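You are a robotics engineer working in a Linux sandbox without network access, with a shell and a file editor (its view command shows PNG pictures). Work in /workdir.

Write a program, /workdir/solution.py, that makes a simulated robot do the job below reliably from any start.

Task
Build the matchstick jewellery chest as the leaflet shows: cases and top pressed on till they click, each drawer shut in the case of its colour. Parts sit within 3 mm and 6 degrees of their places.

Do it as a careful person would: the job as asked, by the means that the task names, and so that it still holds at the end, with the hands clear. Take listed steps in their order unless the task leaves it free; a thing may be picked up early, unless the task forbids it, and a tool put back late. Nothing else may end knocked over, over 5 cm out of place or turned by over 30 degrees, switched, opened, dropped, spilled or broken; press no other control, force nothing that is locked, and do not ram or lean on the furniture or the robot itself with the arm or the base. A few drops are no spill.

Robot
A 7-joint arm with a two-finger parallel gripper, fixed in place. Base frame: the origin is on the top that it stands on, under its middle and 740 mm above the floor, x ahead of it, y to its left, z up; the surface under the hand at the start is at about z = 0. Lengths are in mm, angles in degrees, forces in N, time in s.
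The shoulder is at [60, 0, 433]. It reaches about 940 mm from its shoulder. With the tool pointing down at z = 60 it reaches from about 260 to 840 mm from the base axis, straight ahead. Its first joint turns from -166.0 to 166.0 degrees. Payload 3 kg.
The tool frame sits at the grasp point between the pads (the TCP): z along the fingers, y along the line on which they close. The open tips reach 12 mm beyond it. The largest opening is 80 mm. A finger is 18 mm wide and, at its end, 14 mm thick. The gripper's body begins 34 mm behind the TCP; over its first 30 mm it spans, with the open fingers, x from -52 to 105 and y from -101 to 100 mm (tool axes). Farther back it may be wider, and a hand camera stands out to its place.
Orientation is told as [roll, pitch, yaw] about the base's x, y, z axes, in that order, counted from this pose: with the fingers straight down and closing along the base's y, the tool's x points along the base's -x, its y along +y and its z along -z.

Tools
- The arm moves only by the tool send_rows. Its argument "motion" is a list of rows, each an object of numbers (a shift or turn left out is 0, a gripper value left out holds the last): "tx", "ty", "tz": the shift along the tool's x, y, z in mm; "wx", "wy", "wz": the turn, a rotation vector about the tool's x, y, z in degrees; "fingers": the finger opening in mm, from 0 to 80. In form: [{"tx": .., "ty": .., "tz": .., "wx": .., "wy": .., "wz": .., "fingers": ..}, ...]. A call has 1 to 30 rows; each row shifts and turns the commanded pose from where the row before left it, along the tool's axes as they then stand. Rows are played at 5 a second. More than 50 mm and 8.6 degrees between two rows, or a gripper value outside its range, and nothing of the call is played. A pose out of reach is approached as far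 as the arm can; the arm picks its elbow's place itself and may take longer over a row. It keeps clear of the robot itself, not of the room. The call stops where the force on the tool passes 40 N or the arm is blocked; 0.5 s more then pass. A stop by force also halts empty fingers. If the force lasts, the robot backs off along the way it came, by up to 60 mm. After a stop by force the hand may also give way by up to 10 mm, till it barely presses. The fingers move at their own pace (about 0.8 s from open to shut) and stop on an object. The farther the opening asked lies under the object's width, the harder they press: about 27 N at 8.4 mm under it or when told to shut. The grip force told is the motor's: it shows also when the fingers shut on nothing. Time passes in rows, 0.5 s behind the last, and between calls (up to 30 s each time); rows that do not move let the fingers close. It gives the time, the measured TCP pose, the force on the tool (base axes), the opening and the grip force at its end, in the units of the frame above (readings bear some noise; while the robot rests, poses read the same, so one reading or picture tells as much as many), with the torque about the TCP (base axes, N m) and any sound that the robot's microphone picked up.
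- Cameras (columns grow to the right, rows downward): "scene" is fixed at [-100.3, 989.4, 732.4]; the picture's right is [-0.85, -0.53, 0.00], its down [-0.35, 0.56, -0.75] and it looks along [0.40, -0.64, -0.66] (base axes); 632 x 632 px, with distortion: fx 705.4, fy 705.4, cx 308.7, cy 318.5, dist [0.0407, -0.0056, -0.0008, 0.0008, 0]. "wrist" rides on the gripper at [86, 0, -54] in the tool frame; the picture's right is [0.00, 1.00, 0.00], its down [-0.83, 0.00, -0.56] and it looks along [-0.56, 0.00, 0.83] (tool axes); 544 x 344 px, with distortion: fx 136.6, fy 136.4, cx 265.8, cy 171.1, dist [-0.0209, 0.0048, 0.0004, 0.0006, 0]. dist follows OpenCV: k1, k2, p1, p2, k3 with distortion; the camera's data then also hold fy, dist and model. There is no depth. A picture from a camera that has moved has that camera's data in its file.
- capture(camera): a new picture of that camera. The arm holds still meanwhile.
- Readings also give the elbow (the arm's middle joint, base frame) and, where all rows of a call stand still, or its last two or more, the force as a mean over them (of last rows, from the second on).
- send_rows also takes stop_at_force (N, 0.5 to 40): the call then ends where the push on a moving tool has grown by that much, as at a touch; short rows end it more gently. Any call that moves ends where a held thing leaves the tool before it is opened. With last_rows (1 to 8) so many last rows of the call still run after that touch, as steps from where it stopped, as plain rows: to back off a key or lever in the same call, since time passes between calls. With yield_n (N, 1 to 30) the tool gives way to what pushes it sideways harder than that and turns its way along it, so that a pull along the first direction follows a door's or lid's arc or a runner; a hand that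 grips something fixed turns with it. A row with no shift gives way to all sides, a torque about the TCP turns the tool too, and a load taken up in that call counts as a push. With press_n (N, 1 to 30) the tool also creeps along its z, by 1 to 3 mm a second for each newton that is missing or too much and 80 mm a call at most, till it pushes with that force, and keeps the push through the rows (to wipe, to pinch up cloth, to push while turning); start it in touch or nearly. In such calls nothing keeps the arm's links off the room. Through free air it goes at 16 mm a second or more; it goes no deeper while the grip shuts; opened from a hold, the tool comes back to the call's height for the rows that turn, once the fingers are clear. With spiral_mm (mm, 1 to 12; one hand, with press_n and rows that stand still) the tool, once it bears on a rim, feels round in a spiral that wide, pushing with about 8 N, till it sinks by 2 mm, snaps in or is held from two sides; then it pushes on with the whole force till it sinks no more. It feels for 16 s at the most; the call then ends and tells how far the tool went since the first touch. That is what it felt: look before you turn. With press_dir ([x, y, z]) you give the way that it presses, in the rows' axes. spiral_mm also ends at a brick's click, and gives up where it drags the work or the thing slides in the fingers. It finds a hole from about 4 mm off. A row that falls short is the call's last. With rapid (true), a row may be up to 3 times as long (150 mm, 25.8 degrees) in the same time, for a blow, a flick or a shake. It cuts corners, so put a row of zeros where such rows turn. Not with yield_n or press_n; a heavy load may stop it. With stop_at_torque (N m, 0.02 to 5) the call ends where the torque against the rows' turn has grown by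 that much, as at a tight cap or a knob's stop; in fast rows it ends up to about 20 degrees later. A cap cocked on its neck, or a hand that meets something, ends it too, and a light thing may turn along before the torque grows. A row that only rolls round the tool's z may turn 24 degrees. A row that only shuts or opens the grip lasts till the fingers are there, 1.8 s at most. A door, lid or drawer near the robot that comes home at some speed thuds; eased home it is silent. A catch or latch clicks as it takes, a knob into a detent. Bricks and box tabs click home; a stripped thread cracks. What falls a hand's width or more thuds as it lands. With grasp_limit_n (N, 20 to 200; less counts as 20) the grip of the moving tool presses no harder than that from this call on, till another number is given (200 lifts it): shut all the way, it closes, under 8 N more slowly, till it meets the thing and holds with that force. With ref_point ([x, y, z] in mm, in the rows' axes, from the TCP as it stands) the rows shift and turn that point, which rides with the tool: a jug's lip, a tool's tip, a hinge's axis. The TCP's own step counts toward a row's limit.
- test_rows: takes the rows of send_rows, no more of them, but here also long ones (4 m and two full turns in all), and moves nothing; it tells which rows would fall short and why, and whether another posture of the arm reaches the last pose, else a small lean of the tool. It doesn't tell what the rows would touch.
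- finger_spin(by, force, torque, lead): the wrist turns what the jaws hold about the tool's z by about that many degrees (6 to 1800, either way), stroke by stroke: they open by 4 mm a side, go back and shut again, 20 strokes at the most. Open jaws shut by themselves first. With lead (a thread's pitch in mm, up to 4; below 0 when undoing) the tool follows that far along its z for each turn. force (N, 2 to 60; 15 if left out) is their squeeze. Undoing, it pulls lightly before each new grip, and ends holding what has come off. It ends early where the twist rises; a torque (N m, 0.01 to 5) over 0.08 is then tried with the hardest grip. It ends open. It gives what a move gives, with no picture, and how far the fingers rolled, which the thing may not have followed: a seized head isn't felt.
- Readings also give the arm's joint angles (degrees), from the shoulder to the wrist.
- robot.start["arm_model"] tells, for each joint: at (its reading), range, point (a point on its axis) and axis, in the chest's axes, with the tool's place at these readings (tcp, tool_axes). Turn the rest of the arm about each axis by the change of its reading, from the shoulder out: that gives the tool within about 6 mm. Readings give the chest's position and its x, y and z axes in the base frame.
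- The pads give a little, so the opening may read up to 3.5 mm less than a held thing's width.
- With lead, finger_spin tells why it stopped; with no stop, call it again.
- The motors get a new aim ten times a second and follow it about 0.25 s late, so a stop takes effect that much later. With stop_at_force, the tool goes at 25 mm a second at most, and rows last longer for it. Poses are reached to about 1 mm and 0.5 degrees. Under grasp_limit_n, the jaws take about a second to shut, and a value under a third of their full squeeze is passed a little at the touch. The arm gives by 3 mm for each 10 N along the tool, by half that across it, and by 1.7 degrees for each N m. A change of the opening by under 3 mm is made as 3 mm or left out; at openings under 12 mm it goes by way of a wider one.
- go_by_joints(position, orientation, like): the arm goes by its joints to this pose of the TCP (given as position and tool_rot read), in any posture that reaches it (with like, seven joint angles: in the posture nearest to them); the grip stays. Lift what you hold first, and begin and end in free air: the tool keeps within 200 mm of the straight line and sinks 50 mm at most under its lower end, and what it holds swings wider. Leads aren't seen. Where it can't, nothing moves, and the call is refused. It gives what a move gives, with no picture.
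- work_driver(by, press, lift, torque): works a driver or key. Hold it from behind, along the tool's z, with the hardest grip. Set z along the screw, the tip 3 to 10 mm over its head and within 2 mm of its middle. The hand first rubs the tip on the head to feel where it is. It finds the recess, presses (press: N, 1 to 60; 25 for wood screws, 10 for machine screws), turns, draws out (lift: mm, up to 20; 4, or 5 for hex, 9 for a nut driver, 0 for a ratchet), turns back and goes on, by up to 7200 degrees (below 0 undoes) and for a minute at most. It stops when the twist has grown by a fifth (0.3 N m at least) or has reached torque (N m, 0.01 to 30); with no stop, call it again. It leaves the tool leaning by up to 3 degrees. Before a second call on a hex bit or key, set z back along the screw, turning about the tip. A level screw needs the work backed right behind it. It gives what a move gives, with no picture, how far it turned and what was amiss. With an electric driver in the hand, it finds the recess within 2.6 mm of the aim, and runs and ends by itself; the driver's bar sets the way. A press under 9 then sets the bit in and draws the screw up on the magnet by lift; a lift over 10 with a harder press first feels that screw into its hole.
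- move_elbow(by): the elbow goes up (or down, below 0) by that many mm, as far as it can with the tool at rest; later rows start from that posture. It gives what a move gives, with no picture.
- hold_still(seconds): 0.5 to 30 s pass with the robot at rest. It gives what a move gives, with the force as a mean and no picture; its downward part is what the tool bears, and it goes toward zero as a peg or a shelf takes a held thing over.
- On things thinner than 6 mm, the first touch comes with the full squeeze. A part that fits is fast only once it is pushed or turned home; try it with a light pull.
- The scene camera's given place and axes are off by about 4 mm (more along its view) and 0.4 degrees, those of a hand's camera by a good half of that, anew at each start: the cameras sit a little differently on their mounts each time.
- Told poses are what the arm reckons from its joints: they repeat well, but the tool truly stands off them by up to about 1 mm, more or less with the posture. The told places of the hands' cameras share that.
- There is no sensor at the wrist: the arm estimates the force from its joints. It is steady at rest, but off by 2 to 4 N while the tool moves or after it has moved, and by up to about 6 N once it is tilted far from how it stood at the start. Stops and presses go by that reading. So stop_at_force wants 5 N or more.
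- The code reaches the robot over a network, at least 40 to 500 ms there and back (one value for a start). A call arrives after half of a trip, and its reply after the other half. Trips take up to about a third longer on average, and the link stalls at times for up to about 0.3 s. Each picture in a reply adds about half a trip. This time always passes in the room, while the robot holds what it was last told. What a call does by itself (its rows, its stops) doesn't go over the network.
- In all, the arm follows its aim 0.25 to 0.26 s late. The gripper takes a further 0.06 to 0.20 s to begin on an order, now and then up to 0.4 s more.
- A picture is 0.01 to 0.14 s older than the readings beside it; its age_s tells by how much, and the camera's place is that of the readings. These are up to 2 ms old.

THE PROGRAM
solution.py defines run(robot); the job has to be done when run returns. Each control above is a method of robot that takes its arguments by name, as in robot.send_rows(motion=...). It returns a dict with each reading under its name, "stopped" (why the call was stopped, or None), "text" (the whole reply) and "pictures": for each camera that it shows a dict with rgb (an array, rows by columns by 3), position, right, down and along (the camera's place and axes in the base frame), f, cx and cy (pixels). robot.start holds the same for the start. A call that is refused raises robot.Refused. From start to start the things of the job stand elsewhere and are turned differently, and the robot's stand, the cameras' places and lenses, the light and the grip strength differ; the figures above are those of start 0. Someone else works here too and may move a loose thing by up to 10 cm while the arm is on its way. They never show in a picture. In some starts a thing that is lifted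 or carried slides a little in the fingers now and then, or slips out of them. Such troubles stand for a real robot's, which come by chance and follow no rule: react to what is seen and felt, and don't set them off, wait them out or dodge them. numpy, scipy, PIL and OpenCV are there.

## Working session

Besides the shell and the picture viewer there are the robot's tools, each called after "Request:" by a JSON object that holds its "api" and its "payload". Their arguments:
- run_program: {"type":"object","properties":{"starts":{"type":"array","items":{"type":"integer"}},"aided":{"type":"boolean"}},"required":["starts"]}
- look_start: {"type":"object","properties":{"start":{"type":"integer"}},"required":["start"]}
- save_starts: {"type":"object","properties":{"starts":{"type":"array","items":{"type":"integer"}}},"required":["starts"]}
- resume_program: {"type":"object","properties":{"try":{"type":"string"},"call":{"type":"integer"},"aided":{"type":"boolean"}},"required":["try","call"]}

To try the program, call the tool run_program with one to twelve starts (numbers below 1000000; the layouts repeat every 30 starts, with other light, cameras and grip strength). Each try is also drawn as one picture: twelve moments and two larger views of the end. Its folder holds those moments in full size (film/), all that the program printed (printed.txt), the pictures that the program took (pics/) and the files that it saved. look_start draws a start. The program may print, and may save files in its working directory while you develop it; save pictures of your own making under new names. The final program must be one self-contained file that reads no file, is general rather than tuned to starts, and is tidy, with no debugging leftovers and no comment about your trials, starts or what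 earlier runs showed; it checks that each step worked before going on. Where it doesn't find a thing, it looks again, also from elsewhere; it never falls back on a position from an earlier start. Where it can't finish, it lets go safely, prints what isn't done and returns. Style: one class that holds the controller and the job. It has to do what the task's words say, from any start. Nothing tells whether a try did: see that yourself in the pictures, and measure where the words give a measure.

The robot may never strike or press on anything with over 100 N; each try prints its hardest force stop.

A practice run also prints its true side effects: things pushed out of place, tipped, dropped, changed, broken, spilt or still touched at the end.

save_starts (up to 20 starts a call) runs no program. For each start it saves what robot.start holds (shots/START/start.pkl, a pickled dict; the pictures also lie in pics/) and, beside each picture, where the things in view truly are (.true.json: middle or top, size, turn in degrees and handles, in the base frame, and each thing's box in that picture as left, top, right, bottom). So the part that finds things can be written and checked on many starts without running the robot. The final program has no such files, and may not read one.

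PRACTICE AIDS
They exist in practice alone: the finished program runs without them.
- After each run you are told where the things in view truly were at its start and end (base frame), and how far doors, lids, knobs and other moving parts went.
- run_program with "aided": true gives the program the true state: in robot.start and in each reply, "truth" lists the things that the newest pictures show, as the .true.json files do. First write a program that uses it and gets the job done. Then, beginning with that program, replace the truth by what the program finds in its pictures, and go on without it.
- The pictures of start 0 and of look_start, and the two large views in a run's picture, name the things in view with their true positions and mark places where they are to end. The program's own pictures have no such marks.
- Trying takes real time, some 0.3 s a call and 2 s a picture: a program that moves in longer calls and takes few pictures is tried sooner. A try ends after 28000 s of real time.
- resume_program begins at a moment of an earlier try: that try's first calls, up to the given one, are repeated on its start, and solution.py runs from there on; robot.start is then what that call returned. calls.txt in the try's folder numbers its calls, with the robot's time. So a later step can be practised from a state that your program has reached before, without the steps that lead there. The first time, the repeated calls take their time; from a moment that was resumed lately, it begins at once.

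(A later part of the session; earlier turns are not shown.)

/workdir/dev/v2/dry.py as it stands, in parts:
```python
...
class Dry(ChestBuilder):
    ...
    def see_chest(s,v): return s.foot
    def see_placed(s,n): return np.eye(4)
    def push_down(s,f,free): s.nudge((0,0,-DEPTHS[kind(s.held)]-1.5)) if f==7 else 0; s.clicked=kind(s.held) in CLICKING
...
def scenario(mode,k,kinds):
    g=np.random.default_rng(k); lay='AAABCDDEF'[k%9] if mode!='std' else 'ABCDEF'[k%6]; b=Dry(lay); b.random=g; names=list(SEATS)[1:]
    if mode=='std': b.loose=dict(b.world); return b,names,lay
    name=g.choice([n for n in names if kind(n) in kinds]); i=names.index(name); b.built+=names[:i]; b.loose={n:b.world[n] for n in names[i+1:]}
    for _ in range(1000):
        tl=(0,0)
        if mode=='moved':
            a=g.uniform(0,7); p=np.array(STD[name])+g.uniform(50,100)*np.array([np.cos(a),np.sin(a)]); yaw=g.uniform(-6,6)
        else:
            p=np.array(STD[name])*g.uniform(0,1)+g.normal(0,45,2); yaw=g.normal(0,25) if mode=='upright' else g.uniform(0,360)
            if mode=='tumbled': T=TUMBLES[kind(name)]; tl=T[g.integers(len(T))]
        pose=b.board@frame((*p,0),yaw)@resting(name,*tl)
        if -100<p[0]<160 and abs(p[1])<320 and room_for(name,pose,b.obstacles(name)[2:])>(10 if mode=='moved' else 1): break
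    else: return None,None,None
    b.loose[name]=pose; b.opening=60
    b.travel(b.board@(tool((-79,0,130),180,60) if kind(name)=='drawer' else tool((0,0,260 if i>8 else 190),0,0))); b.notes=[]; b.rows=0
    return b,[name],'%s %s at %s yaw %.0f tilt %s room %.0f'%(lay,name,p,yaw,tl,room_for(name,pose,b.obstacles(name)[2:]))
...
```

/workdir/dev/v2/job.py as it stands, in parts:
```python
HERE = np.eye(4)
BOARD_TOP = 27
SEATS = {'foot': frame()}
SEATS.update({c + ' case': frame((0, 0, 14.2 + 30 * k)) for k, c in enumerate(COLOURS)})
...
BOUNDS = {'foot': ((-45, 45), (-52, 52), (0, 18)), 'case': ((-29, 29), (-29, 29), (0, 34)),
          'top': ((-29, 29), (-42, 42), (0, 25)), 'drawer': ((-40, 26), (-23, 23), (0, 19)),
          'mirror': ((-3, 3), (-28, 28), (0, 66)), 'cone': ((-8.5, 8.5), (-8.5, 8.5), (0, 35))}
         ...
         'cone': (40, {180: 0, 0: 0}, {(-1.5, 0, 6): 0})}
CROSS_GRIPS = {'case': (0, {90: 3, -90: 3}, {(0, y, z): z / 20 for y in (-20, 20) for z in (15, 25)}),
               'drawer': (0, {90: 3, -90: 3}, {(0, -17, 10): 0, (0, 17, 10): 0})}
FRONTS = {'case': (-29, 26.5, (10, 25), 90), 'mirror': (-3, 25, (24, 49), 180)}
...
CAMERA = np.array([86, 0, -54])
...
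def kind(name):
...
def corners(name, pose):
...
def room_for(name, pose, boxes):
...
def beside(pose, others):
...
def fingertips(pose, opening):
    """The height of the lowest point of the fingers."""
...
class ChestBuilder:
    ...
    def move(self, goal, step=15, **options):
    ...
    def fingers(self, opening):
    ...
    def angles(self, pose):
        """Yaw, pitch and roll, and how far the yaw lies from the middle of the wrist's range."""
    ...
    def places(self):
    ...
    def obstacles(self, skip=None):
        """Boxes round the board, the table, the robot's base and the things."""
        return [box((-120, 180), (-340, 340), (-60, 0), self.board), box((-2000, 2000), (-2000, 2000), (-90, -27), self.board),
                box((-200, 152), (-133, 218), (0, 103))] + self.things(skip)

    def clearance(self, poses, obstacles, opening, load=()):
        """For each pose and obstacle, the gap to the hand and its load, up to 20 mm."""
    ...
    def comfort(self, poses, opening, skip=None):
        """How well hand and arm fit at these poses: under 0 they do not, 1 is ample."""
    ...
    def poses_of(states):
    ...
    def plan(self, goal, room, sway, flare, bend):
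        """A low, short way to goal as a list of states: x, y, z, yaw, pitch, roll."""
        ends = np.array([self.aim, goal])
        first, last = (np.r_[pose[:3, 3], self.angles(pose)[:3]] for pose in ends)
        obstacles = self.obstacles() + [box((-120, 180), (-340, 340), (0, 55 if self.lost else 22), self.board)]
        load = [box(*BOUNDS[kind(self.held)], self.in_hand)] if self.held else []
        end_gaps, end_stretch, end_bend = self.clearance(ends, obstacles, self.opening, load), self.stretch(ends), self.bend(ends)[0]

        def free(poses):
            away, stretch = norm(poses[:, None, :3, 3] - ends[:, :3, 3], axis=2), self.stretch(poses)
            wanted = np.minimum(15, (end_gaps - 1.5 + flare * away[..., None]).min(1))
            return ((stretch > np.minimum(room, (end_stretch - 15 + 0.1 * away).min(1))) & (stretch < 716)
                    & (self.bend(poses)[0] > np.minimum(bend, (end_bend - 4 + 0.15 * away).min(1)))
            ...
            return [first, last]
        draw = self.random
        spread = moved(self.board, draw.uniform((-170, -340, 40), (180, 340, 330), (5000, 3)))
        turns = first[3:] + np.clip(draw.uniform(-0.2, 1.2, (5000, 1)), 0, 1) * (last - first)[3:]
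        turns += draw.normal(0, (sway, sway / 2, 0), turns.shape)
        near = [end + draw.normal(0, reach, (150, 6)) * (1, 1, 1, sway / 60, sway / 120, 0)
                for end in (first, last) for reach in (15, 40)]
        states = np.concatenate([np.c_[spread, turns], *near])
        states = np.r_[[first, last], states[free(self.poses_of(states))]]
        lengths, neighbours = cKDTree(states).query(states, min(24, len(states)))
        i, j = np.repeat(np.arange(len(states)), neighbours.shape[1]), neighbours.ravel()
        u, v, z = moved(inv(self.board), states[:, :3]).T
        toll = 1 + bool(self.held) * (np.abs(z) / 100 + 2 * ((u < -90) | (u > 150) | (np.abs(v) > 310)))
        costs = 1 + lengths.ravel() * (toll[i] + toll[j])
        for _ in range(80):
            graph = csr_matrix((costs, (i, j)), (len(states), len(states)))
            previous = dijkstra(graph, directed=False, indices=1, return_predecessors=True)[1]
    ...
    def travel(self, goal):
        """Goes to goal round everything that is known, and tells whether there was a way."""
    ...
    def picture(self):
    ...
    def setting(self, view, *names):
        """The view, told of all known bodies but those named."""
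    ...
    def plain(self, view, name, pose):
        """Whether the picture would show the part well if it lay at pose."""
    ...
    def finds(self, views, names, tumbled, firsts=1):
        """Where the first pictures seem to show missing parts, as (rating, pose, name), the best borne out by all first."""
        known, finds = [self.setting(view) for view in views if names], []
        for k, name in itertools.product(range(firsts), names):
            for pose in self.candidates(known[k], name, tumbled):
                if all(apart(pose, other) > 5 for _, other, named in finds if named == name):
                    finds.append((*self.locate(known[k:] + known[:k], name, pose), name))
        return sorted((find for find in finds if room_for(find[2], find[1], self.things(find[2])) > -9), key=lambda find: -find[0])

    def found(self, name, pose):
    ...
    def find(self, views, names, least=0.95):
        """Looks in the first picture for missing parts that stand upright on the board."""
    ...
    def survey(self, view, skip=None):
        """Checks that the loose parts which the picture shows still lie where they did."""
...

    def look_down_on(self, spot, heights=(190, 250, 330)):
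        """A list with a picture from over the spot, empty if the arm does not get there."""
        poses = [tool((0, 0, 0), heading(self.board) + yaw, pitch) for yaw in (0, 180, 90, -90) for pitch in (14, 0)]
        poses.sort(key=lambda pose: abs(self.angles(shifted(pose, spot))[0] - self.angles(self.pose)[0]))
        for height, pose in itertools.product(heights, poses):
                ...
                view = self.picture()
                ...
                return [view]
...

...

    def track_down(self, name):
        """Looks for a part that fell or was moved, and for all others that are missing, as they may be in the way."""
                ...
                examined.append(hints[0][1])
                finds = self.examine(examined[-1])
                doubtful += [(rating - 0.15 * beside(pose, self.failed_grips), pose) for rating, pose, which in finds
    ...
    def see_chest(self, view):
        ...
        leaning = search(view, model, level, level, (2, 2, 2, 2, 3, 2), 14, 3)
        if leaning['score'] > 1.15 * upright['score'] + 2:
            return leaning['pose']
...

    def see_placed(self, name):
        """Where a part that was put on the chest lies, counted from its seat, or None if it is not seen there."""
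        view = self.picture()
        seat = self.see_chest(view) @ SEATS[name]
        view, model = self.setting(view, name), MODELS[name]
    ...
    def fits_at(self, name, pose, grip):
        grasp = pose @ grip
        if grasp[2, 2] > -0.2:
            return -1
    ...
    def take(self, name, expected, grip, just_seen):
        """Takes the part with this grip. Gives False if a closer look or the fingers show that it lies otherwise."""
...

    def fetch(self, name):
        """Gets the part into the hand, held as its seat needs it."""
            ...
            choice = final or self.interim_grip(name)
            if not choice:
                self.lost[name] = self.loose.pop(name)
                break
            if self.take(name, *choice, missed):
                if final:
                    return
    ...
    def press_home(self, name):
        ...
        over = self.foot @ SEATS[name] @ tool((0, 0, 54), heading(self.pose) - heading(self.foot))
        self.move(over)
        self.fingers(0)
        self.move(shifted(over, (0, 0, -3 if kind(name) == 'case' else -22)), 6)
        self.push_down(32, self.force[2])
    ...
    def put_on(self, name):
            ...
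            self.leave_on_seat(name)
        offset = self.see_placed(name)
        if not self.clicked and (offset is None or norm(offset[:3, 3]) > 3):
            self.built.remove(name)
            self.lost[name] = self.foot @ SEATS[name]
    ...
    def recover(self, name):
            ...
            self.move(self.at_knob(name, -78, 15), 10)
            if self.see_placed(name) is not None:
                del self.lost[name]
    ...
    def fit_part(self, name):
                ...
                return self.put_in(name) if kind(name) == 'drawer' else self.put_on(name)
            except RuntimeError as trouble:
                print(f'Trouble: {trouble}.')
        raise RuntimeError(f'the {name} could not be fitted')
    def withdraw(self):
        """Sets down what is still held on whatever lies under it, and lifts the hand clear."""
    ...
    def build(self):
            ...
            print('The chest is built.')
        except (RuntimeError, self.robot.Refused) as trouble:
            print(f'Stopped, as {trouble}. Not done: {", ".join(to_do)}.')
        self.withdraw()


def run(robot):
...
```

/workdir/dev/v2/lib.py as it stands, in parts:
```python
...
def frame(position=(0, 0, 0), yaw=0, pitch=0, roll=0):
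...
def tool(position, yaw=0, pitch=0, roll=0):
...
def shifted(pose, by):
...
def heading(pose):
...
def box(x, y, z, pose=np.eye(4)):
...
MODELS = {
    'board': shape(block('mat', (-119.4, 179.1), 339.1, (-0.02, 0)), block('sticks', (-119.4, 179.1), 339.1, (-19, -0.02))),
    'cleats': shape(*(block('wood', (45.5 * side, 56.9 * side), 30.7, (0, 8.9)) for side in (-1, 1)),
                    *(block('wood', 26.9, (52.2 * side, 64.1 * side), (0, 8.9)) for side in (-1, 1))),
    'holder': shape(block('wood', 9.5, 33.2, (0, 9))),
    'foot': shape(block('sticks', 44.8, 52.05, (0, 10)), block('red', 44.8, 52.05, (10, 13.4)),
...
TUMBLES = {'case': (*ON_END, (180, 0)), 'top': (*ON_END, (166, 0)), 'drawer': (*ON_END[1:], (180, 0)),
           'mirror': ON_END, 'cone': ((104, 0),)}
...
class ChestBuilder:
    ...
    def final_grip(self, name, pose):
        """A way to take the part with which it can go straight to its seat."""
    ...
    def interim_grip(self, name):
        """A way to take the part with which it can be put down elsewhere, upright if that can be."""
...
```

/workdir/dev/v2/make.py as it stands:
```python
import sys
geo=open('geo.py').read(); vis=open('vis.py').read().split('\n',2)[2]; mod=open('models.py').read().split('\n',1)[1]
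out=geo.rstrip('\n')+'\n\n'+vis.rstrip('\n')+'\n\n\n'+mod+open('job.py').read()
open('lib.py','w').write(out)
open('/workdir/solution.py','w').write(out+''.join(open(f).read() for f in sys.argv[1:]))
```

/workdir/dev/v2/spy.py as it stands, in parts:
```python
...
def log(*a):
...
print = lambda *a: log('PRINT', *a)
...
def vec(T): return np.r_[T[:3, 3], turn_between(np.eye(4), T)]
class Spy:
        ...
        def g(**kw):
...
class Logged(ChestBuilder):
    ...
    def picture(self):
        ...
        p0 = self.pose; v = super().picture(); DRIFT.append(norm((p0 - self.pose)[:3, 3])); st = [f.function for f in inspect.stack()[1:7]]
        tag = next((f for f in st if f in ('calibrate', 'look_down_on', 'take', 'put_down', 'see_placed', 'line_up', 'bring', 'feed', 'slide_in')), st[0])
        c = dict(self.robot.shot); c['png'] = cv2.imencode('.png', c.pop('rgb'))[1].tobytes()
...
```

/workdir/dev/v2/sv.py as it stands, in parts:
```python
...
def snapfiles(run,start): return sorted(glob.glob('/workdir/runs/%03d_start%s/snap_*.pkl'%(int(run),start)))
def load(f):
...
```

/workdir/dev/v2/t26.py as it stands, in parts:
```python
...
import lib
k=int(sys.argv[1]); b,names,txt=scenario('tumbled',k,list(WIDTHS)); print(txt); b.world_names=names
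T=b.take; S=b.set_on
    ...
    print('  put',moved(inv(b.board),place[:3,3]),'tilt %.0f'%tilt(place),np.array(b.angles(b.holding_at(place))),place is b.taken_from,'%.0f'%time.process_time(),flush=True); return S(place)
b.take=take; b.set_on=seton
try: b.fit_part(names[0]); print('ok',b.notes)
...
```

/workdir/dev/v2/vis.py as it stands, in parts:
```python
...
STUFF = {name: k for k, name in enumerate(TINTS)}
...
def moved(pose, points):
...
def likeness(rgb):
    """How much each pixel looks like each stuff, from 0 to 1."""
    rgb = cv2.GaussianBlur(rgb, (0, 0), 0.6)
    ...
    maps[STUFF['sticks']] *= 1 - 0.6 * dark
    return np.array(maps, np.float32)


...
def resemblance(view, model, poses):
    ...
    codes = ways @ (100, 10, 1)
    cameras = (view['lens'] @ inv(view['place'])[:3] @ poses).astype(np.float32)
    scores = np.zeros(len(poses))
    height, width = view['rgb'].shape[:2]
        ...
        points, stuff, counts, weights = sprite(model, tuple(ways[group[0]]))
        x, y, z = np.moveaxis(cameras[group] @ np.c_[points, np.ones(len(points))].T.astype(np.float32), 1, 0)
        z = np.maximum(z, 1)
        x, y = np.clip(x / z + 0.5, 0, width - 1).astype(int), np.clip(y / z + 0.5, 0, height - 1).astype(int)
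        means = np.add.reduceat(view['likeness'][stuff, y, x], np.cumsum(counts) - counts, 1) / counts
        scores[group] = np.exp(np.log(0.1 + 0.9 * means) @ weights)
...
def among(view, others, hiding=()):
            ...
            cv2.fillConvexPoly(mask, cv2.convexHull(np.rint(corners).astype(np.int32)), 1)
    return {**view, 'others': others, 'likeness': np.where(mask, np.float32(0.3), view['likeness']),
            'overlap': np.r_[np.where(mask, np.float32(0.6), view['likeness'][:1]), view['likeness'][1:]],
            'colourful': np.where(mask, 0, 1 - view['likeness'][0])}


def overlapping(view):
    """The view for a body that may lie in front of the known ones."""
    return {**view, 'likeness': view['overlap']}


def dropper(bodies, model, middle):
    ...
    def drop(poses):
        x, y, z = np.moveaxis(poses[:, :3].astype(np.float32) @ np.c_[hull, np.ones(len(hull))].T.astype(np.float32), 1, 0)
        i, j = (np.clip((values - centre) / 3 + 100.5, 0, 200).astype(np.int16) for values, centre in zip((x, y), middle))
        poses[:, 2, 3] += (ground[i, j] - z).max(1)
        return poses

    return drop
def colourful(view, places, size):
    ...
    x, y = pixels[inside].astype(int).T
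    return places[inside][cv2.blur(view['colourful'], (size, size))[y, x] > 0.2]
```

View /workdir/tmp/a.png

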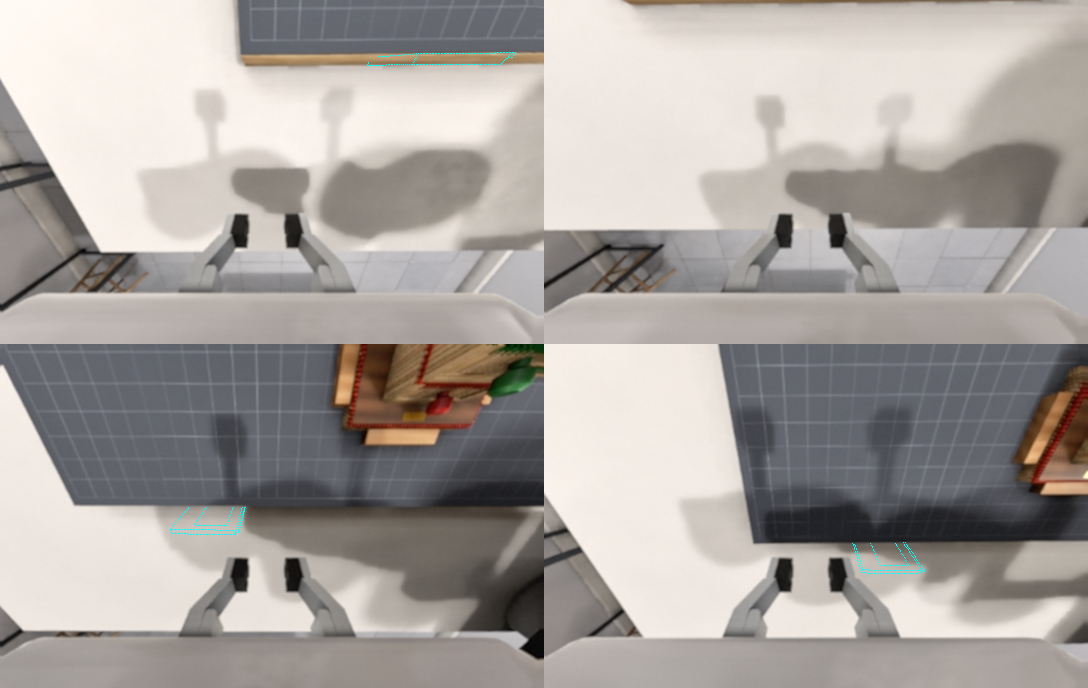

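```bash
cd /workdir/dev/v2; export OMP_NUM_THREADS=1; cp job.py job_037.py; cp vis.py vis_037.py
python - <<'EOF'
def sub(s,a,b):
    assert s.count(a)==1,(s.count(a),a); return s.replace(a,b)
v=open('vis.py').read()
v=sub(v,'''"""How much each pixel looks like each stuff, from 0 to 1."""''','''"""How much each pixel looks like each stuff, in per cent."""''')
v=sub(v,"    return np.array(maps, np.float32)\n","    return np.rint(100 * np.array(maps)).astype(np.uint8)\n")
v=sub(v,"np.add.reduceat(view['likeness'][stuff, y, x], np.cumsum(counts) - counts, 1) / counts","np.add.reduceat(view['likeness'][stuff, y, x], np.cumsum(counts) - counts, 1, int) / (100 * counts)")
v=sub(v,"""    return {**view, 'others': others, 'likeness': np.where(mask, np.float32(0.3), view['likeness']),
            'overlap': np.r_[np.where(mask, np.float32(0.6), view['likeness'][:1]), view['likeness'][1:]],
            'colourful': np.where(mask, 0, 1 - view['likeness'][0])}
""","""    return {**view, 'others': others, 'mask': mask, 'unmasked': view['likeness'],
            'likeness': np.where(mask, np.uint8(30), view['likeness'])}
""")
v=sub(v,"    return {**view, 'likeness': view['overlap']}\n","""    surroundings = np.where(view['mask'], np.uint8(60), view['unmasked'][:1])
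    return {**view, 'likeness': np.r_[surroundings, view['unmasked'][1:]]}
""")
v=sub(v,"    return places[inside][cv2.blur(view['colourful'], (size, size))[y, x] > 0.2]","""    colour = np.where(view['mask'], 0, 1 - view['likeness'][STUFF['room']] / 100)
    return places[inside][cv2.blur(colour, (size, size))[y, x] > 0.2]""")
v=sub(v,"""        x, y, z = np.moveaxis(poses[:, :3].astype(np.float32) @ np.c_[hull, np.ones(len(hull))].T.astype(np.float32), 1, 0)
        i, j = (np.clip((values - centre) / 3 + 100.5, 0, 200).astype(np.int16) for values, centre in zip((x, y), middle))
        poses[:, 2, 3] += (ground[i, j] - z).max(1)
        return poses
""","""        for batch in np.array_split(poses, 1 + len(poses) // 5000):
            x, y, z = np.moveaxis(batch[:, :3] @ np.c_[hull, np.ones(len(hull))].T, 1, 0)
            i, j = (np.clip((values - centre) / 3 + 100.5, 0, 200).astype(int) for values, centre in zip((x, y), middle))
            batch[:, 2, 3] += (ground[i, j] - z).max(1)
        return poses
""")
v=sub(v,"""    cameras = (view['lens'] @ inv(view['place'])[:3] @ poses).astype(np.float32)
""","""    camera = view['lens'] @ inv(view['place'])[:3]
""")
v=sub(v,"""np.moveaxis(cameras[group] @ np.c_[points, np.ones(len(points))].T.astype(np.float32), 1, 0)""","""np.moveaxis(np.float32(camera @ poses[group]) @ np.float32(np.c_[points, np.ones(len(points))].T), 1, 0)""")
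open('vis.py','w').write(v)

j=open('job.py').read()
j=sub(j,"states = np.r_[[first, last], states[free(self.poses_of(states))]]","states = np.concatenate([[first, last], *(batch[free(self.poses_of(batch))] for batch in np.split(states, 8))])")
j=sub(j,"if leaning['score'] > 1.15 * upright['score'] + 2:","if leaning['score'] > 1.15 * upright['score'] + 2 and leaning['support'] > upright['support']:")
# unknown zones
j=sub(j,"""        \"\"\"Boxes round the board, the table, the robot's base and the things.\"\"\"
        return [box((-120, 180), (-340, 340), (-60, 0), self.board), box((-2000, 2000), (-2000, 2000), (-90, -27), self.board),
                box((-200, 152), (-133, 218), (0, 103))] + self.things(skip)
""","""        \"\"\"Boxes round the board, the table, the robot's base and the things. A missing part may lie on the chest.\"\"\"
        boxes = [box(*BOARD, (-60, 0), self.board), box((-2000, 2000), (-2000, 2000), (-90, -BOARD_TOP), self.board),
                 box((-200, 152), (-133, 218), (0, 103))] + self.things(skip)
        if self.lost and skip is None and len(self.built) > 1:
            boxes.append(box((-30, 30), (-42, 42), (0, max(SEATS[name][2, 3] for name in self.built) + 66), self.foot))
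        return boxes
""")
j=sub(j,"[box((-120, 180), (-340, 340), (0, 55 if self.lost else 22), self.board)]","[box(*BOARD, (0, 55 if self.lost else 22), self.board)]")
j=sub(j,"BOARD_TOP = 27\n","BOARD = (-120, 180), (-340, 340)\nBOARD_TOP = 27\n")
j=sub(j,"for k, name in itertools.product(range(firsts), names):","for k, name in itertools.product(range(len(known[:firsts])), names):")
j=sub(j,"""        return sorted((find for find in finds if room_for(find[2], find[1], self.things(find[2])) > -9), key=lambda find: -find[0])
""","""        finds = [(rating, pose, name) for rating, pose, name in finds if room_for(name, pose, self.obstacles(name)) > -9]
        return sorted(finds, key=lambda find: -find[0])
""")
a=j.index("    def look_down_on"); b=j.index("    def track_down")
j=j[:a]+'''    def look_down_on(self, spot, heights=(190, 250, 330), aside=(0, 0)):
        """A list with a picture of the spot from over it or from aside, empty if the arm does not get there."""
        poses = [tool((0, 0, 0), heading(self.board) + yaw, pitch) for yaw in (0, 180, 90, -90) for pitch in (14, 0)]
        poses.sort(key=lambda pose: abs(self.angles(shifted(pose, spot))[0] - self.angles(self.pose)[0]))
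        for height, pose in itertools.product(heights, poses):
            pose = shifted(pose, np.r_[spot[:2] + aside, BOARD_TOP + height] - pose[:3, :3] @ CAMERA)
            _, down, along = moved(inv(pose @ self.mount), spot)
            if -0.85 < down / along < 0.4 and self.comfort([pose], self.opening + 25) > 0.9 and self.travel(pose):
                view = self.picture()
                self.survey(view)
                return [view]
        return []

    def look_round(self, name, pose):
        """Pictures of a part from its four sides, taken as they are asked for."""
        middle, level = moved(pose, MODELS[name]['middle']), frame(yaw=heading(pose))
        heights = np.add((130, 170, 230, 310), max(20, middle[2] - BOARD_TOP))
        for way in ((1, 0), (0, 1), (-1, 0), (0, -1)):
            yield from self.look_down_on(middle, heights, 110 * level[:2, :2] @ way)

    def examine(self, name, hint):
        """Looks at a likely find from all sides. Keeps the missing parts that are surely there, and gives the other finds."""
        views = list(self.look_round(name, hint))
        while True:
            finds = [(rating - 0.3 * (sum(self.plain(self.setting(view), name, pose) for view in views) < 2), pose, name)
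                     for rating, pose, name in self.finds(views, self.lost, True, 4)]
            rating, pose, name = max(finds, key=lambda find: find[0], default=(0, hint, name))
            if rating < 1.1 or not beside(pose, [hint]):
                return finds
            self.found(name, pose)

'''+j[b:]
j=sub(j,"finds = self.examine(examined[-1])","finds = self.examine(hints[0][2], hints[0][1])")
# see_placed from elsewhere
j=sub(j,'''    def see_placed(self, name):
        """Where a part that was put on the chest lies, counted from its seat, or None if it is not seen there."""
        view = self.picture()
''','''    def see_placed(self, name, view):
        """Where a part that was put on the chest lies, counted from its seat, or None if it is not seen there."""
''')
j=sub(j,'''        offset = self.see_placed(name)
        if not self.clicked and (offset is None or norm(offset[:3, 3]) > 3):
''','''        views = itertools.chain([self.picture()], self.look_round(name, self.foot @ SEATS[name]))
        offsets = (self.see_placed(name, view) for view in views)
        if not any(self.clicked or offset is not None and norm(offset[:3, 3]) < 3 for offset in offsets):
''')
j=sub(j,"            offset = self.see_placed(name)\n","            offset = self.see_placed(name, self.picture())\n")
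j=sub(j,"if self.see_placed(name) is not None:","if self.see_placed(name, self.picture()) is not None:")
j=sub(j,"""        self.move(over)
        self.fingers(0)
""","""        if not self.travel(over):
            return
        self.fingers(0)
""")
# interim anchors
j=sub(j,"""               'drawer': (0, {90: 3, -90: 3}, {(0, -17, 10): 0, (0, 17, 10): 0})}""","""               'drawer': (0, {90: 3, -90: 3}, {(0, -17, 10): 0, (0, 17, 10): 0}),
               'mirror': (90, {0: 0, 180: 0}, {(0, 0, 28): 1, (0, 0, 14): 2})}""")
j=j.replace('CROSS_GRIPS','INTERIM_GRIPS')
j=sub(j,"""INTERIM_GRIPS = {'case': (0, {90: 3, -90: 3}, {(0, y, z): z / 20 for y in (-20, 20) for z in (15, 25)}),
               'drawer': (0, {90: 3, -90: 3}, {(0, -17, 10): 0, (0, 17, 10): 0}),
               'mirror'""","""INTERIM_GRIPS = {'case': (0, {90: 3, -90: 3}, {(0, y, z): z / 20 for y in (-20, 20) for z in (15, 25)}),
                 'drawer': (0, {90: 3, -90: 3}, {(0, -17, 10): 0, (0, 17, 10): 0}),
                 'mirror'""")
j=sub(j,'''    def fetch(self, name):''','''    def pushes(self, name):
        """Ways to push a loose part over the board, as (merit, where the shut fingers start, how they shift)."""
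        pose, things = self.loose[name], self.things(name)
        middle, points = moved(pose, MODELS[name]['middle']), corners(name, pose)
        floor, room = points[:, 2].min(), room_for(name, pose, things)
        low = floor + max(1.5, 0.8 * (middle[2] - floor) - 7)
        for bearing, length in itertools.product(range(0, 360, 15), (35, 80)):
            way = frame(yaw=heading(self.board) + bearing)[:3, 0]
            rooms = [room_for(name, shifted(pose, share * length * way), things) for share in (0.1, 0.3, 0.6, 1)]
            u, v, _ = moved(inv(self.board), middle + length * way)
            if min(rooms) < min(room, 3) - 1.5 or floor > BOARD_TOP - 5 and not (-95 < u < 160 and abs(v) < 315):
                continue
            for yaw, pitch, level in itertools.product(range(0, 360, 45), (0, 20, -20, 40), (low, low + 10)):
                start = tool(middle + (((points - middle) @ way).min() - 24) * way, heading(self.board) + yaw, pitch)
                start[2, 3] += level - fingertips(start, 0)
                path = [shifted(start, by) for by in ((0, 0, 0), (length + 10) * way / 2, (length + 10) * way, (0, 0, 50))]
                landing = self.clearance(np.array([start, path[-1]]), [box(*BOUNDS[kind(name)], pose)], 0).min()
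                if level < points[:, 2].max() - 3 and landing > 1.5 and (comfort := self.comfort(path, 0, name)) > 0:
                    yield min(rooms[-1], 50) + 20 * comfort - abs(pitch) / 10 - level + low, start, (length + 10) * way

    def push_clear(self, name):
        """Pushes a part that the fingers cannot get round to where there is more room."""
        pushes = sorted(self.pushes(name), key=lambda push: self.random.uniform(0, 8) - push[0])
        self.fingers(0)
        for _, start, shift in pushes[:8]:
            if self.travel(shifted(start, (0, 0, 50))):
                self.lost[name] = self.loose.pop(name)
                self.move(start, 5, stop_at_force=9)
                self.move(shifted(start, shift), 5, stop_at_force=9)
                self.move(shifted(start, 0.9 * shift + (0, 0, 3)), 5)
                self.move(shifted(self.aim, (0, 0, 50)))
                return
        self.lost[name] = self.loose.pop(name)
        raise RuntimeError(f'no way to get at the {name}')

    def fetch(self, name):''')
j=sub(j,"""            if not choice:
                self.lost[name] = self.loose.pop(name)
                break
            if self.take(name, *choice, missed):
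""","""            if not choice:
                self.push_clear(name)
            elif self.take(name, *choice, missed):
""")
j=sub(j,"""            except RuntimeError as trouble:
                print(f'Trouble""","""            except (RuntimeError, self.robot.Refused) as trouble:
                print(f'Trouble""")
j=sub(j,"""to_do)}.')
        self.withdraw()
""","""to_do)}.')
        finally:
            self.withdraw()
""")
open('job.py','w').write(j)
s=open('spy.py').read()
s=sub(s,"""    def see_placed(self, name):
        r = super().see_placed(name);""","""    def push_clear(self, name):
        log('PUSH', name, vec(inv(self.board) @ self.loose[name])[:3], '#%d' % self.robot.n); super().push_clear(name); log('  pushed to', vec(inv(self.board) @ self.pose)[:3], np.array(self.angles(self.pose)) - (heading(self.board), 0, 0, 0))
    def see_placed(self, name, view):
        r = super().see_placed(name, view);""")
s=sub(s,"if f in ('calibrate', 'look_down_on', 'take', 'put_down', 'see_placed',","if f in ('calibrate', 'look_down_on', 'take', 'put_down', 'put_on', 'shut', 'recover',")
open('spy.py','w').write(s)
d=open('dry.py').read()
d=sub(d,"def see_placed(s,n): return np.eye(4)","""def see_placed(s,n,v): return np.eye(4)
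    def push_clear(s,n):
        p=s.loose[n]; s.notes.append('push'); M=s.move; G=[]
        def mv(goal,*a,**k): G.append(goal); return M(goal,*a,**k)
        s.move=mv
        try: super().push_clear(n)
        finally: del s.move
        d=(G[1]-G[0])[:3,3]; s.lost[n]=shifted(p,d*(1-10/norm(d))); s.lost[n][2,3]+=27-corners(n,p)[:,2].min()""")
open('dry.py','w').write(d)
EOF
python make.py spy.py; python mem.py
```

```text
import peak 83 MB cpu 0
views peak 199 MB cpu 1
stock peak 199 MB cpu 15
[]
finds peak 201 MB cpu 33
[(np.float64(1.2), array([110.,   3.,   6.]), 81), (np.float64(1.2), array([110.,   3.,   6.]), 81), (np.float64(1.2), array([110.,   3.,   6.]), 81), (np.float64(1.04), array([111.,   3.,   6.]), 80)]
plan peak 201 MB cpu 33
```

```bash
cd /workdir/dev/v2; export OMP_NUM_THREADS=1
python - <<'EOF'
d=open('dry.py').read()
d=d.replace("""            if mode=='tumbled': T=TUMBLES[kind(name)]; tl=T[g.integers(len(T))]
""","""            if mode=='tumbled': T=TUMBLES[kind(name)]; tl=T[g.integers(len(T))]
            if mode=='near': T=((0,0),(0,0))*(kind(name) not in ('mirror','cone'))+TUMBLES[kind(name)][:2 if name=='mirror' else 9]; tl=T[g.integers(len(T))]; p=g.normal(0,60,2)
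""").replace("(10 if mode=='moved' else 1): break","(10 if mode=='moved' else 1) and (mode!='near' or room_for(name,pose,b.things(name)[:1])<12): break")
open('dry.py','w').write(d)
EOF
cat > t28.py <<'EOF'
from sv import *
import time
np.set_printoptions(suppress=True,precision=0,linewidth=200)
fs=snapfiles('037','224'); L=[load(fs[k]) for k in (61,62,63,64)]; b=L[-1][0]; views=[l[1] for l in L]
r,p,n=b.finds(views,b.lost,True,1)[0]; b.found(n,p); t=time.time()
print(b.final_grip(n,p)); c=b.interim_grip(n); print(c and (c[1][:3,3],np.array(b.angles(c[0]@c[1]))),time.time()-t)
P=sorted(b.pushes(n),key=lambda x:-x[0]); print(len(P),time.time()-t)
for m,s,d in P[:6]: print(round(m),moved(inv(b.board),s[:3,3]),d,np.array(b.angles(s)))
EOF
(python t28.py > /tmp/d1.txt 2>&1; timeout 500 python dry.py near "range(100,125)" >> /tmp/d1.txt 2>&1) & (timeout 560 python dry.py near 25 > /tmp/d2.txt 2>&1); wait; cat /tmp/d1.txt /tmp/d2.txt | cut -c1-250
```

```text
None
(array([12., -1., 16.]), array([146., -19.,   5.,  54.])) 3.810112714767456
48 6.18113374710083
35 [ 84. -45.  17.] [ 0. 90.  0.] [180. -20.  -0.  90.]
33 [ 84. -45.  18.] [ 0. 90.  0.] [-0. 40. -0. 86.]
25 [ 84. -45.  27.] [ 0. 90.  0.] [180. -20.  -0.  90.]
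25 [66. 85. 17.] [ 23. -87.   0.] [180. -20.  -0.  80.]
23 [ 84. -45.  28.] [ 0. 90.  0.] [-0. 40. -0. 86.]
22 [51. 77. 27.] [ 45. -78.   0.] [225. -20.  -0. 121.]
100 ok A mirror at [  3. 105.] yaw 353 tilt (-90, 0) room 10 takes 1 rows 195 8s {'push': 1}
106 ok E green drawer at [-87.  57.] yaw 48 tilt (-90, 0) room 7 takes 3 rows 324 4s {'push': 1}
109 ok A green drawer at [ -56. -105.] yaw 109 tilt (0, 90) room 8 takes 4 rows 375 10s {'awk[-100.    5.]': 1}
110 ok A blue drawer at [ 87. -10.] yaw 84 tilt (-90, 0) room 6 takes 2 rows 291 5s {'push': 1, 'awk[121.  31.]': 1}
119 FAIL A red drawer at [-64. -91.] yaw 182 tilt (180, 0) room 3 takes 0 rows 3076 88s {'push': 48, 'no way to take the red drawer.': 6, 'the red drawer could not be fitted': 1}
124 ok E left cone at [-64. -91.] yaw 119 tilt (104, 0) room 11 takes 2 rows 273 14s {'push': 1}
[(('case', True), 12), (('cone', True), 2), (('drawer', False), 1), (('drawer', True), 8), (('mirror', True), 1), (('takes', 0), 1), (('takes', 1), 4), (('takes', 2), 11), (('takes', 3), 7), (('takes', 4), 1), (('takes', 5), 1), (('top', True), 1)] t
0 ok A left cone at [-16.  95.] yaw 108 tilt (104, 0) room 11 takes 2 rows 257 15s {'push': 1}
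1 ok A red drawer at [-89.  -7.] yaw 242 tilt (-90, 0) room 7 takes 5 rows 459 7s {'push': 1}
6 ok D red drawer at [-41. 100.] yaw 31 tilt (-90, 0) room 11 takes 3 rows 370 5s {'push': 1}
7 ok E right cone at [  7. -92.] yaw 227 tilt (104, 0) room 9 takes 2 rows 313 20s {'push': 2}
/workdir/dev/v2/lib.py:1140: RuntimeWarning: divide by zero encountered in divide
  return shifted(grasp, up / up[2] * (corners(name, pose)[:, 2].max() + 9 - fingertips(grasp, span(name, grip))))
/workdir/dev/v2/lib.py:1140: RuntimeWarning: invalid value encountered in divide
  return shifted(grasp, up / up[2] * (corners(name, pose)[:, 2].max() + 9 - fingertips(grasp, span(name, grip))))
numpy/_core/numeric.py:995: RuntimeWarning: invalid value encountered in multiply
  return multiply(a.ravel()[:, newaxis], b.ravel()[newaxis, :], out)
/workdir/dev/v2/lib.py:691: RuntimeWarning: invalid value encountered in subtract
  side = self.shoulder + (0, 0, 290) + (flange - self.shoulder) * (0.3, 0.3, 0) - flange
/workdir/dev/v2/lib.py:761: RuntimeWarning: invalid value encountered in matmul
  mine = np.concatenate([poses[:, None] @ np.array([s[0] for s in solids]), wrists], 1)
/workdir/dev/v2/lib.py:722: RuntimeWarning: invalid value encountered in matmul
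  turn = pose @ DOWN
numpy/_core/function_base.py:164: RuntimeWarning: invalid value encountered in multiply
  y = y * step
Traceback (most recent call last):
  File "/workdir/dev/v2/dry.py", line 122, in <module>
    for n in names: b.fit_part(n)
                    ~~~~~~~~~~^^^
  File "/workdir/dev/v2/lib.py", line 1506, in fit_part
    return self.put_in(name) if kind(name) == 'drawer' else self.put_on(name)
                                                            ~~~~~~~~~~~^^^^^^
  File "/workdir/dev/v2/lib.py", line 1409, in put_on
    self.fetch(name)
    ~~~~~~~~~~^^^^^^
  File "/workdir/dev/v2/lib.py", line 1345, in fetch
    self.put_down()
    ~~~~~~~~~~~~~^^
  File "/workdir/dev/v2/lib.py", line 1287, in put_down
    if self.travel(self.hover(name, place, self.holding_at(place))):
       ~~~~~~~~~~~^^^^^^^^^^^^^^^^^^^^^^^^^^^^^^^^^^^^^^^^^^^^^^^^^
  File "/workdir/dev/v2/dry.py", line 92, in travel
    r=super().travel(goal)
  File "/workdir/dev/v2/lib.py", line 860, in travel
    for legs in self.routes(goal):
                ~~~~~~~~~~~^^^^^^
  File "/workdir/dev/v2/lib.py", line 847, in routes
    states = self.plan(goal, *limits, bend)
  File "/workdir/dev/v2/lib.py", line 819, in plan
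    lengths, neighbours = cKDTree(states).query(states, min(24, len(states)))
                          ~~~~~~~^^^^^^^^
  File "scipy/spatial/_ckdtree.pyx", line 560, in scipy.spatial._ckdtree.cKDTree.__init__
ValueError: data must be finite, check for nan or inf values
```

```bash
cd /workdir/dev/v2; export OMP_NUM_THREADS=1
sed -i 's/        if grasp\[2, 2\] > -0.2:/        if grasp[2, 2] > -0.2 or abs(grasp[2, 1]) > 0.75:/' job.py; python make.py spy.py
sed -i "s/scenario('tumbled',k/scenario(sys.argv[2],k/" t26.py
cat >> t26.py <<'EOF'
EOF
python - <<'EOF'
s=open('t26.py').read()
s=s.replace("b.take=take;","""PC=b.push_clear; N=[0]
def pc(n):
    p=b.loose[n]; PC(n); print('  push',moved(inv(b.board),p[:3,3]),moved(inv(b.board),b.lost[n][:3,3]),'room %.0f'%room_for(n,b.lost[n],b.things(n)),flush=True); N[0]+=1
    if N[0]>6: raise OSError
b.push_clear=pc
b.take=take;""")
open('t26.py','w').write(s)
EOF
(python t26.py 119 near > /tmp/d1.txt 2>&1) & (timeout 560 python dry.py near "range(8,40)" > /tmp/d2.txt 2>&1); wait; cat /tmp/d1.txt /tmp/d2.txt | cut -c1-250
```

```text
A red drawer at [-64. -91.] yaw 182 tilt (180, 0) room 3
  push [-58. -91.  19.] [-23. -91.  19.] room 3
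  push [-23. -91.  19.] [ 12. -91.  19.] room 3
  push [ 12. -91.  19.] [-23. -91.  19.] room 3
  push [-23. -91.  19.] [ 12. -91.  19.] room 3
  push [ 12. -91.  19.] [-23. -91.  19.] room 3
  push [-23. -91.  19.] [ 12. -91.  19.] room 3
  push [ 12. -91.  19.] [-23. -91.  19.] room 3
 ['push', 'push', 'push', 'push', 'push', 'push', 'push']
13 FAIL C left cone at [-72. -20.] yaw 275 tilt (104, 0) room 5 takes 0 rows 46 24s {'push': 6, 'no way to get at the left cone.': 6, 'the left cone could not be fitted': 1}
17 ok F yellow drawer at [-39. -90.] yaw 331 tilt (0, 90) room 4 takes 6 rows 614 10s {'push': 2}
18 FAIL A left cone at [  1. -77.] yaw 192 tilt (104, 0) room 1 takes 0 rows 46 30s {'push': 6, 'no way to get at the left cone.': 6, 'the left cone could not be fitted': 1}
20 ok A left cone at [ 33. -85.] yaw 224 tilt (104, 0) room 2 takes 2 rows 260 14s {'push': 1, 'awk[98. -2.]': 1}
26 ok F left cone at [42. 82.] yaw 182 tilt (104, 0) room 8 takes 1 rows 184 7s {'push': 1}
29 ok A right cone at [-84. -13.] yaw 231 tilt (104, 0) room 9 takes 2 rows 226 12s {'push': 1}
36 FAIL A top at [ 64. 103.] yaw 311 tilt (90, 0) room 2 takes 0 rows 2671 124s {'push': 48, 'no way to take the top.': 6, 'the top could not be fitted': 1}
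39 ok B right cone at [78. 57.] yaw 67 tilt (104, 0) room 6 takes 1 rows 184 6s {'push': 1}
[(('case', True), 10), (('cone', False), 2), (('cone', True), 7), (('drawer', True), 9), (('mirror', True), 2), (('takes', 0), 3), (('takes', 1), 10), (('takes', 2), 9), (('takes', 3), 7), (('takes', 4), 2), (('takes', 6), 1), (('top', False), 1), ((
```

```bash
cd /workdir/dev/v2; export OMP_NUM_THREADS=1
python - <<'EOF'
def sub(s,a,b):
    assert s.count(a)==1,(s.count(a),a); return s.replace(a,b)
j=open('job.py').read()
j=sub(j,"itertools.product(range(0, 360, 15), (35, 80)):\n            way = frame(yaw=heading(self.board) + bearing)[:3, 0]","itertools.product(range(0, 360, 15), (35, 80, 140)):\n            way, across = frame(yaw=heading(self.board) + bearing)[:3, :2].T")
j=sub(j,"for share in (0.1, 0.3, 0.6, 1)]","for share in (0.1, 0.3, 0.5, 0.75, 1)]")
j=sub(j,"""            for yaw, pitch, level in itertools.product(range(0, 360, 45), (0, 20, -20, 40), (low, low + 10)):
                start = tool(middle + (((points - middle) @ way).min() - 24) * way, heading(self.board) + yaw, pitch)
""","""            behind = middle + (((points - middle) @ way).min() - 24) * way
            for yaw, pitch, level, side in itertools.product(range(0, 360, 45), (0, 20, -20, 40), (low, low + 10), (0, 9, -9)):
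                start = tool(behind + side * across, heading(self.board) + yaw, pitch)
""")
j=sub(j,"20 * comfort - abs(pitch) / 10 - level + low, start,","20 * comfort - abs(pitch) / 10 - abs(side) - level + low, start,")
open('job.py','w').write(j)
EOF
python make.py spy.py;  (timeout 560 python dry.py near "[13,119]" > /tmp/d1.txt 2>&1) & (timeout 560 python dry.py near "[18,0,7,100]" > /tmp/d2.txt 2>&1); wait; cat /tmp/d1.txt /tmp/d2.txt | cut -c1-250
```

```text
13 ok C left cone at [-72. -20.] yaw 275 tilt (104, 0) room 5 takes 2 rows 247 17s {'push': 1}
119 ok A red drawer at [-64. -91.] yaw 182 tilt (180, 0) room 3 takes 4 rows 536 10s {'push': 2}
[(('cone', True), 1), (('drawer', True), 1), (('takes', 2), 1), (('takes', 4), 1)] time med 13.8 max 17.4
18 FAIL A left cone at [  1. -77.] yaw 192 tilt (104, 0) room 1 takes 0 rows 46 71s {'push': 6, 'no way to get at the left cone.': 6, 'the left cone could not be fitted': 1}
0 ok A left cone at [-16.  95.] yaw 108 tilt (104, 0) room 11 takes 2 rows 257 18s {'push': 1}
7 ok E right cone at [  7. -92.] yaw 227 tilt (104, 0) room 9 takes 2 rows 297 36s {'push': 2}
100 ok A mirror at [  3. 105.] yaw 353 tilt (-90, 0) room 10 takes 1 rows 197 11s {'push': 1}
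[(('cone', False), 1), (('cone', True), 2), (('mirror', True), 1), (('takes', 0), 1), (('takes', 1), 1), (('takes', 2), 2)] time med 27.2 max 70.7
```

```bash
cd /workdir/dev/v2; export OMP_NUM_THREADS=1
sed -i 's/(0, 20, -20, 40), (low, low + 10)/(0, 20, -20, 40, 58), (low, low + 10)/' job.py; python make.py spy.py; (timeout 560 python dry.py near "[18]" > /tmp/d1.txt 2>&1) & (timeout 500 python ts4.py 037 > /tmp/d2.txt 2>&1); wait; cat /tmp/d1.txt /tmp/d2.txt | cut -c1-200
```

```text
18 ok A left cone at [  1. -77.] yaw 192 tilt (104, 0) room 1 takes 2 rows 228 39s {'push': 1}
[(('cone', True), 1), (('takes', 2), 1)] time med 38.8 max 38.8
037 218 29s lost ['left cone'] bad []
037 219 24s lost [] bad []
037 220 33s lost [] bad []
037 221 17s lost [] bad []
037 222 14s lost [] bad []
037 223 14s lost [] bad []
037 224 33s lost [] bad [('yellow case', array([ 77., 280.]), -3)]
037 225 14s lost [] bad []
037 226 15s lost ['left cone'] bad []
037 227 16s lost [] bad []
037 228 16s lost [] bad []
037 229 17s lost [] bad []
```

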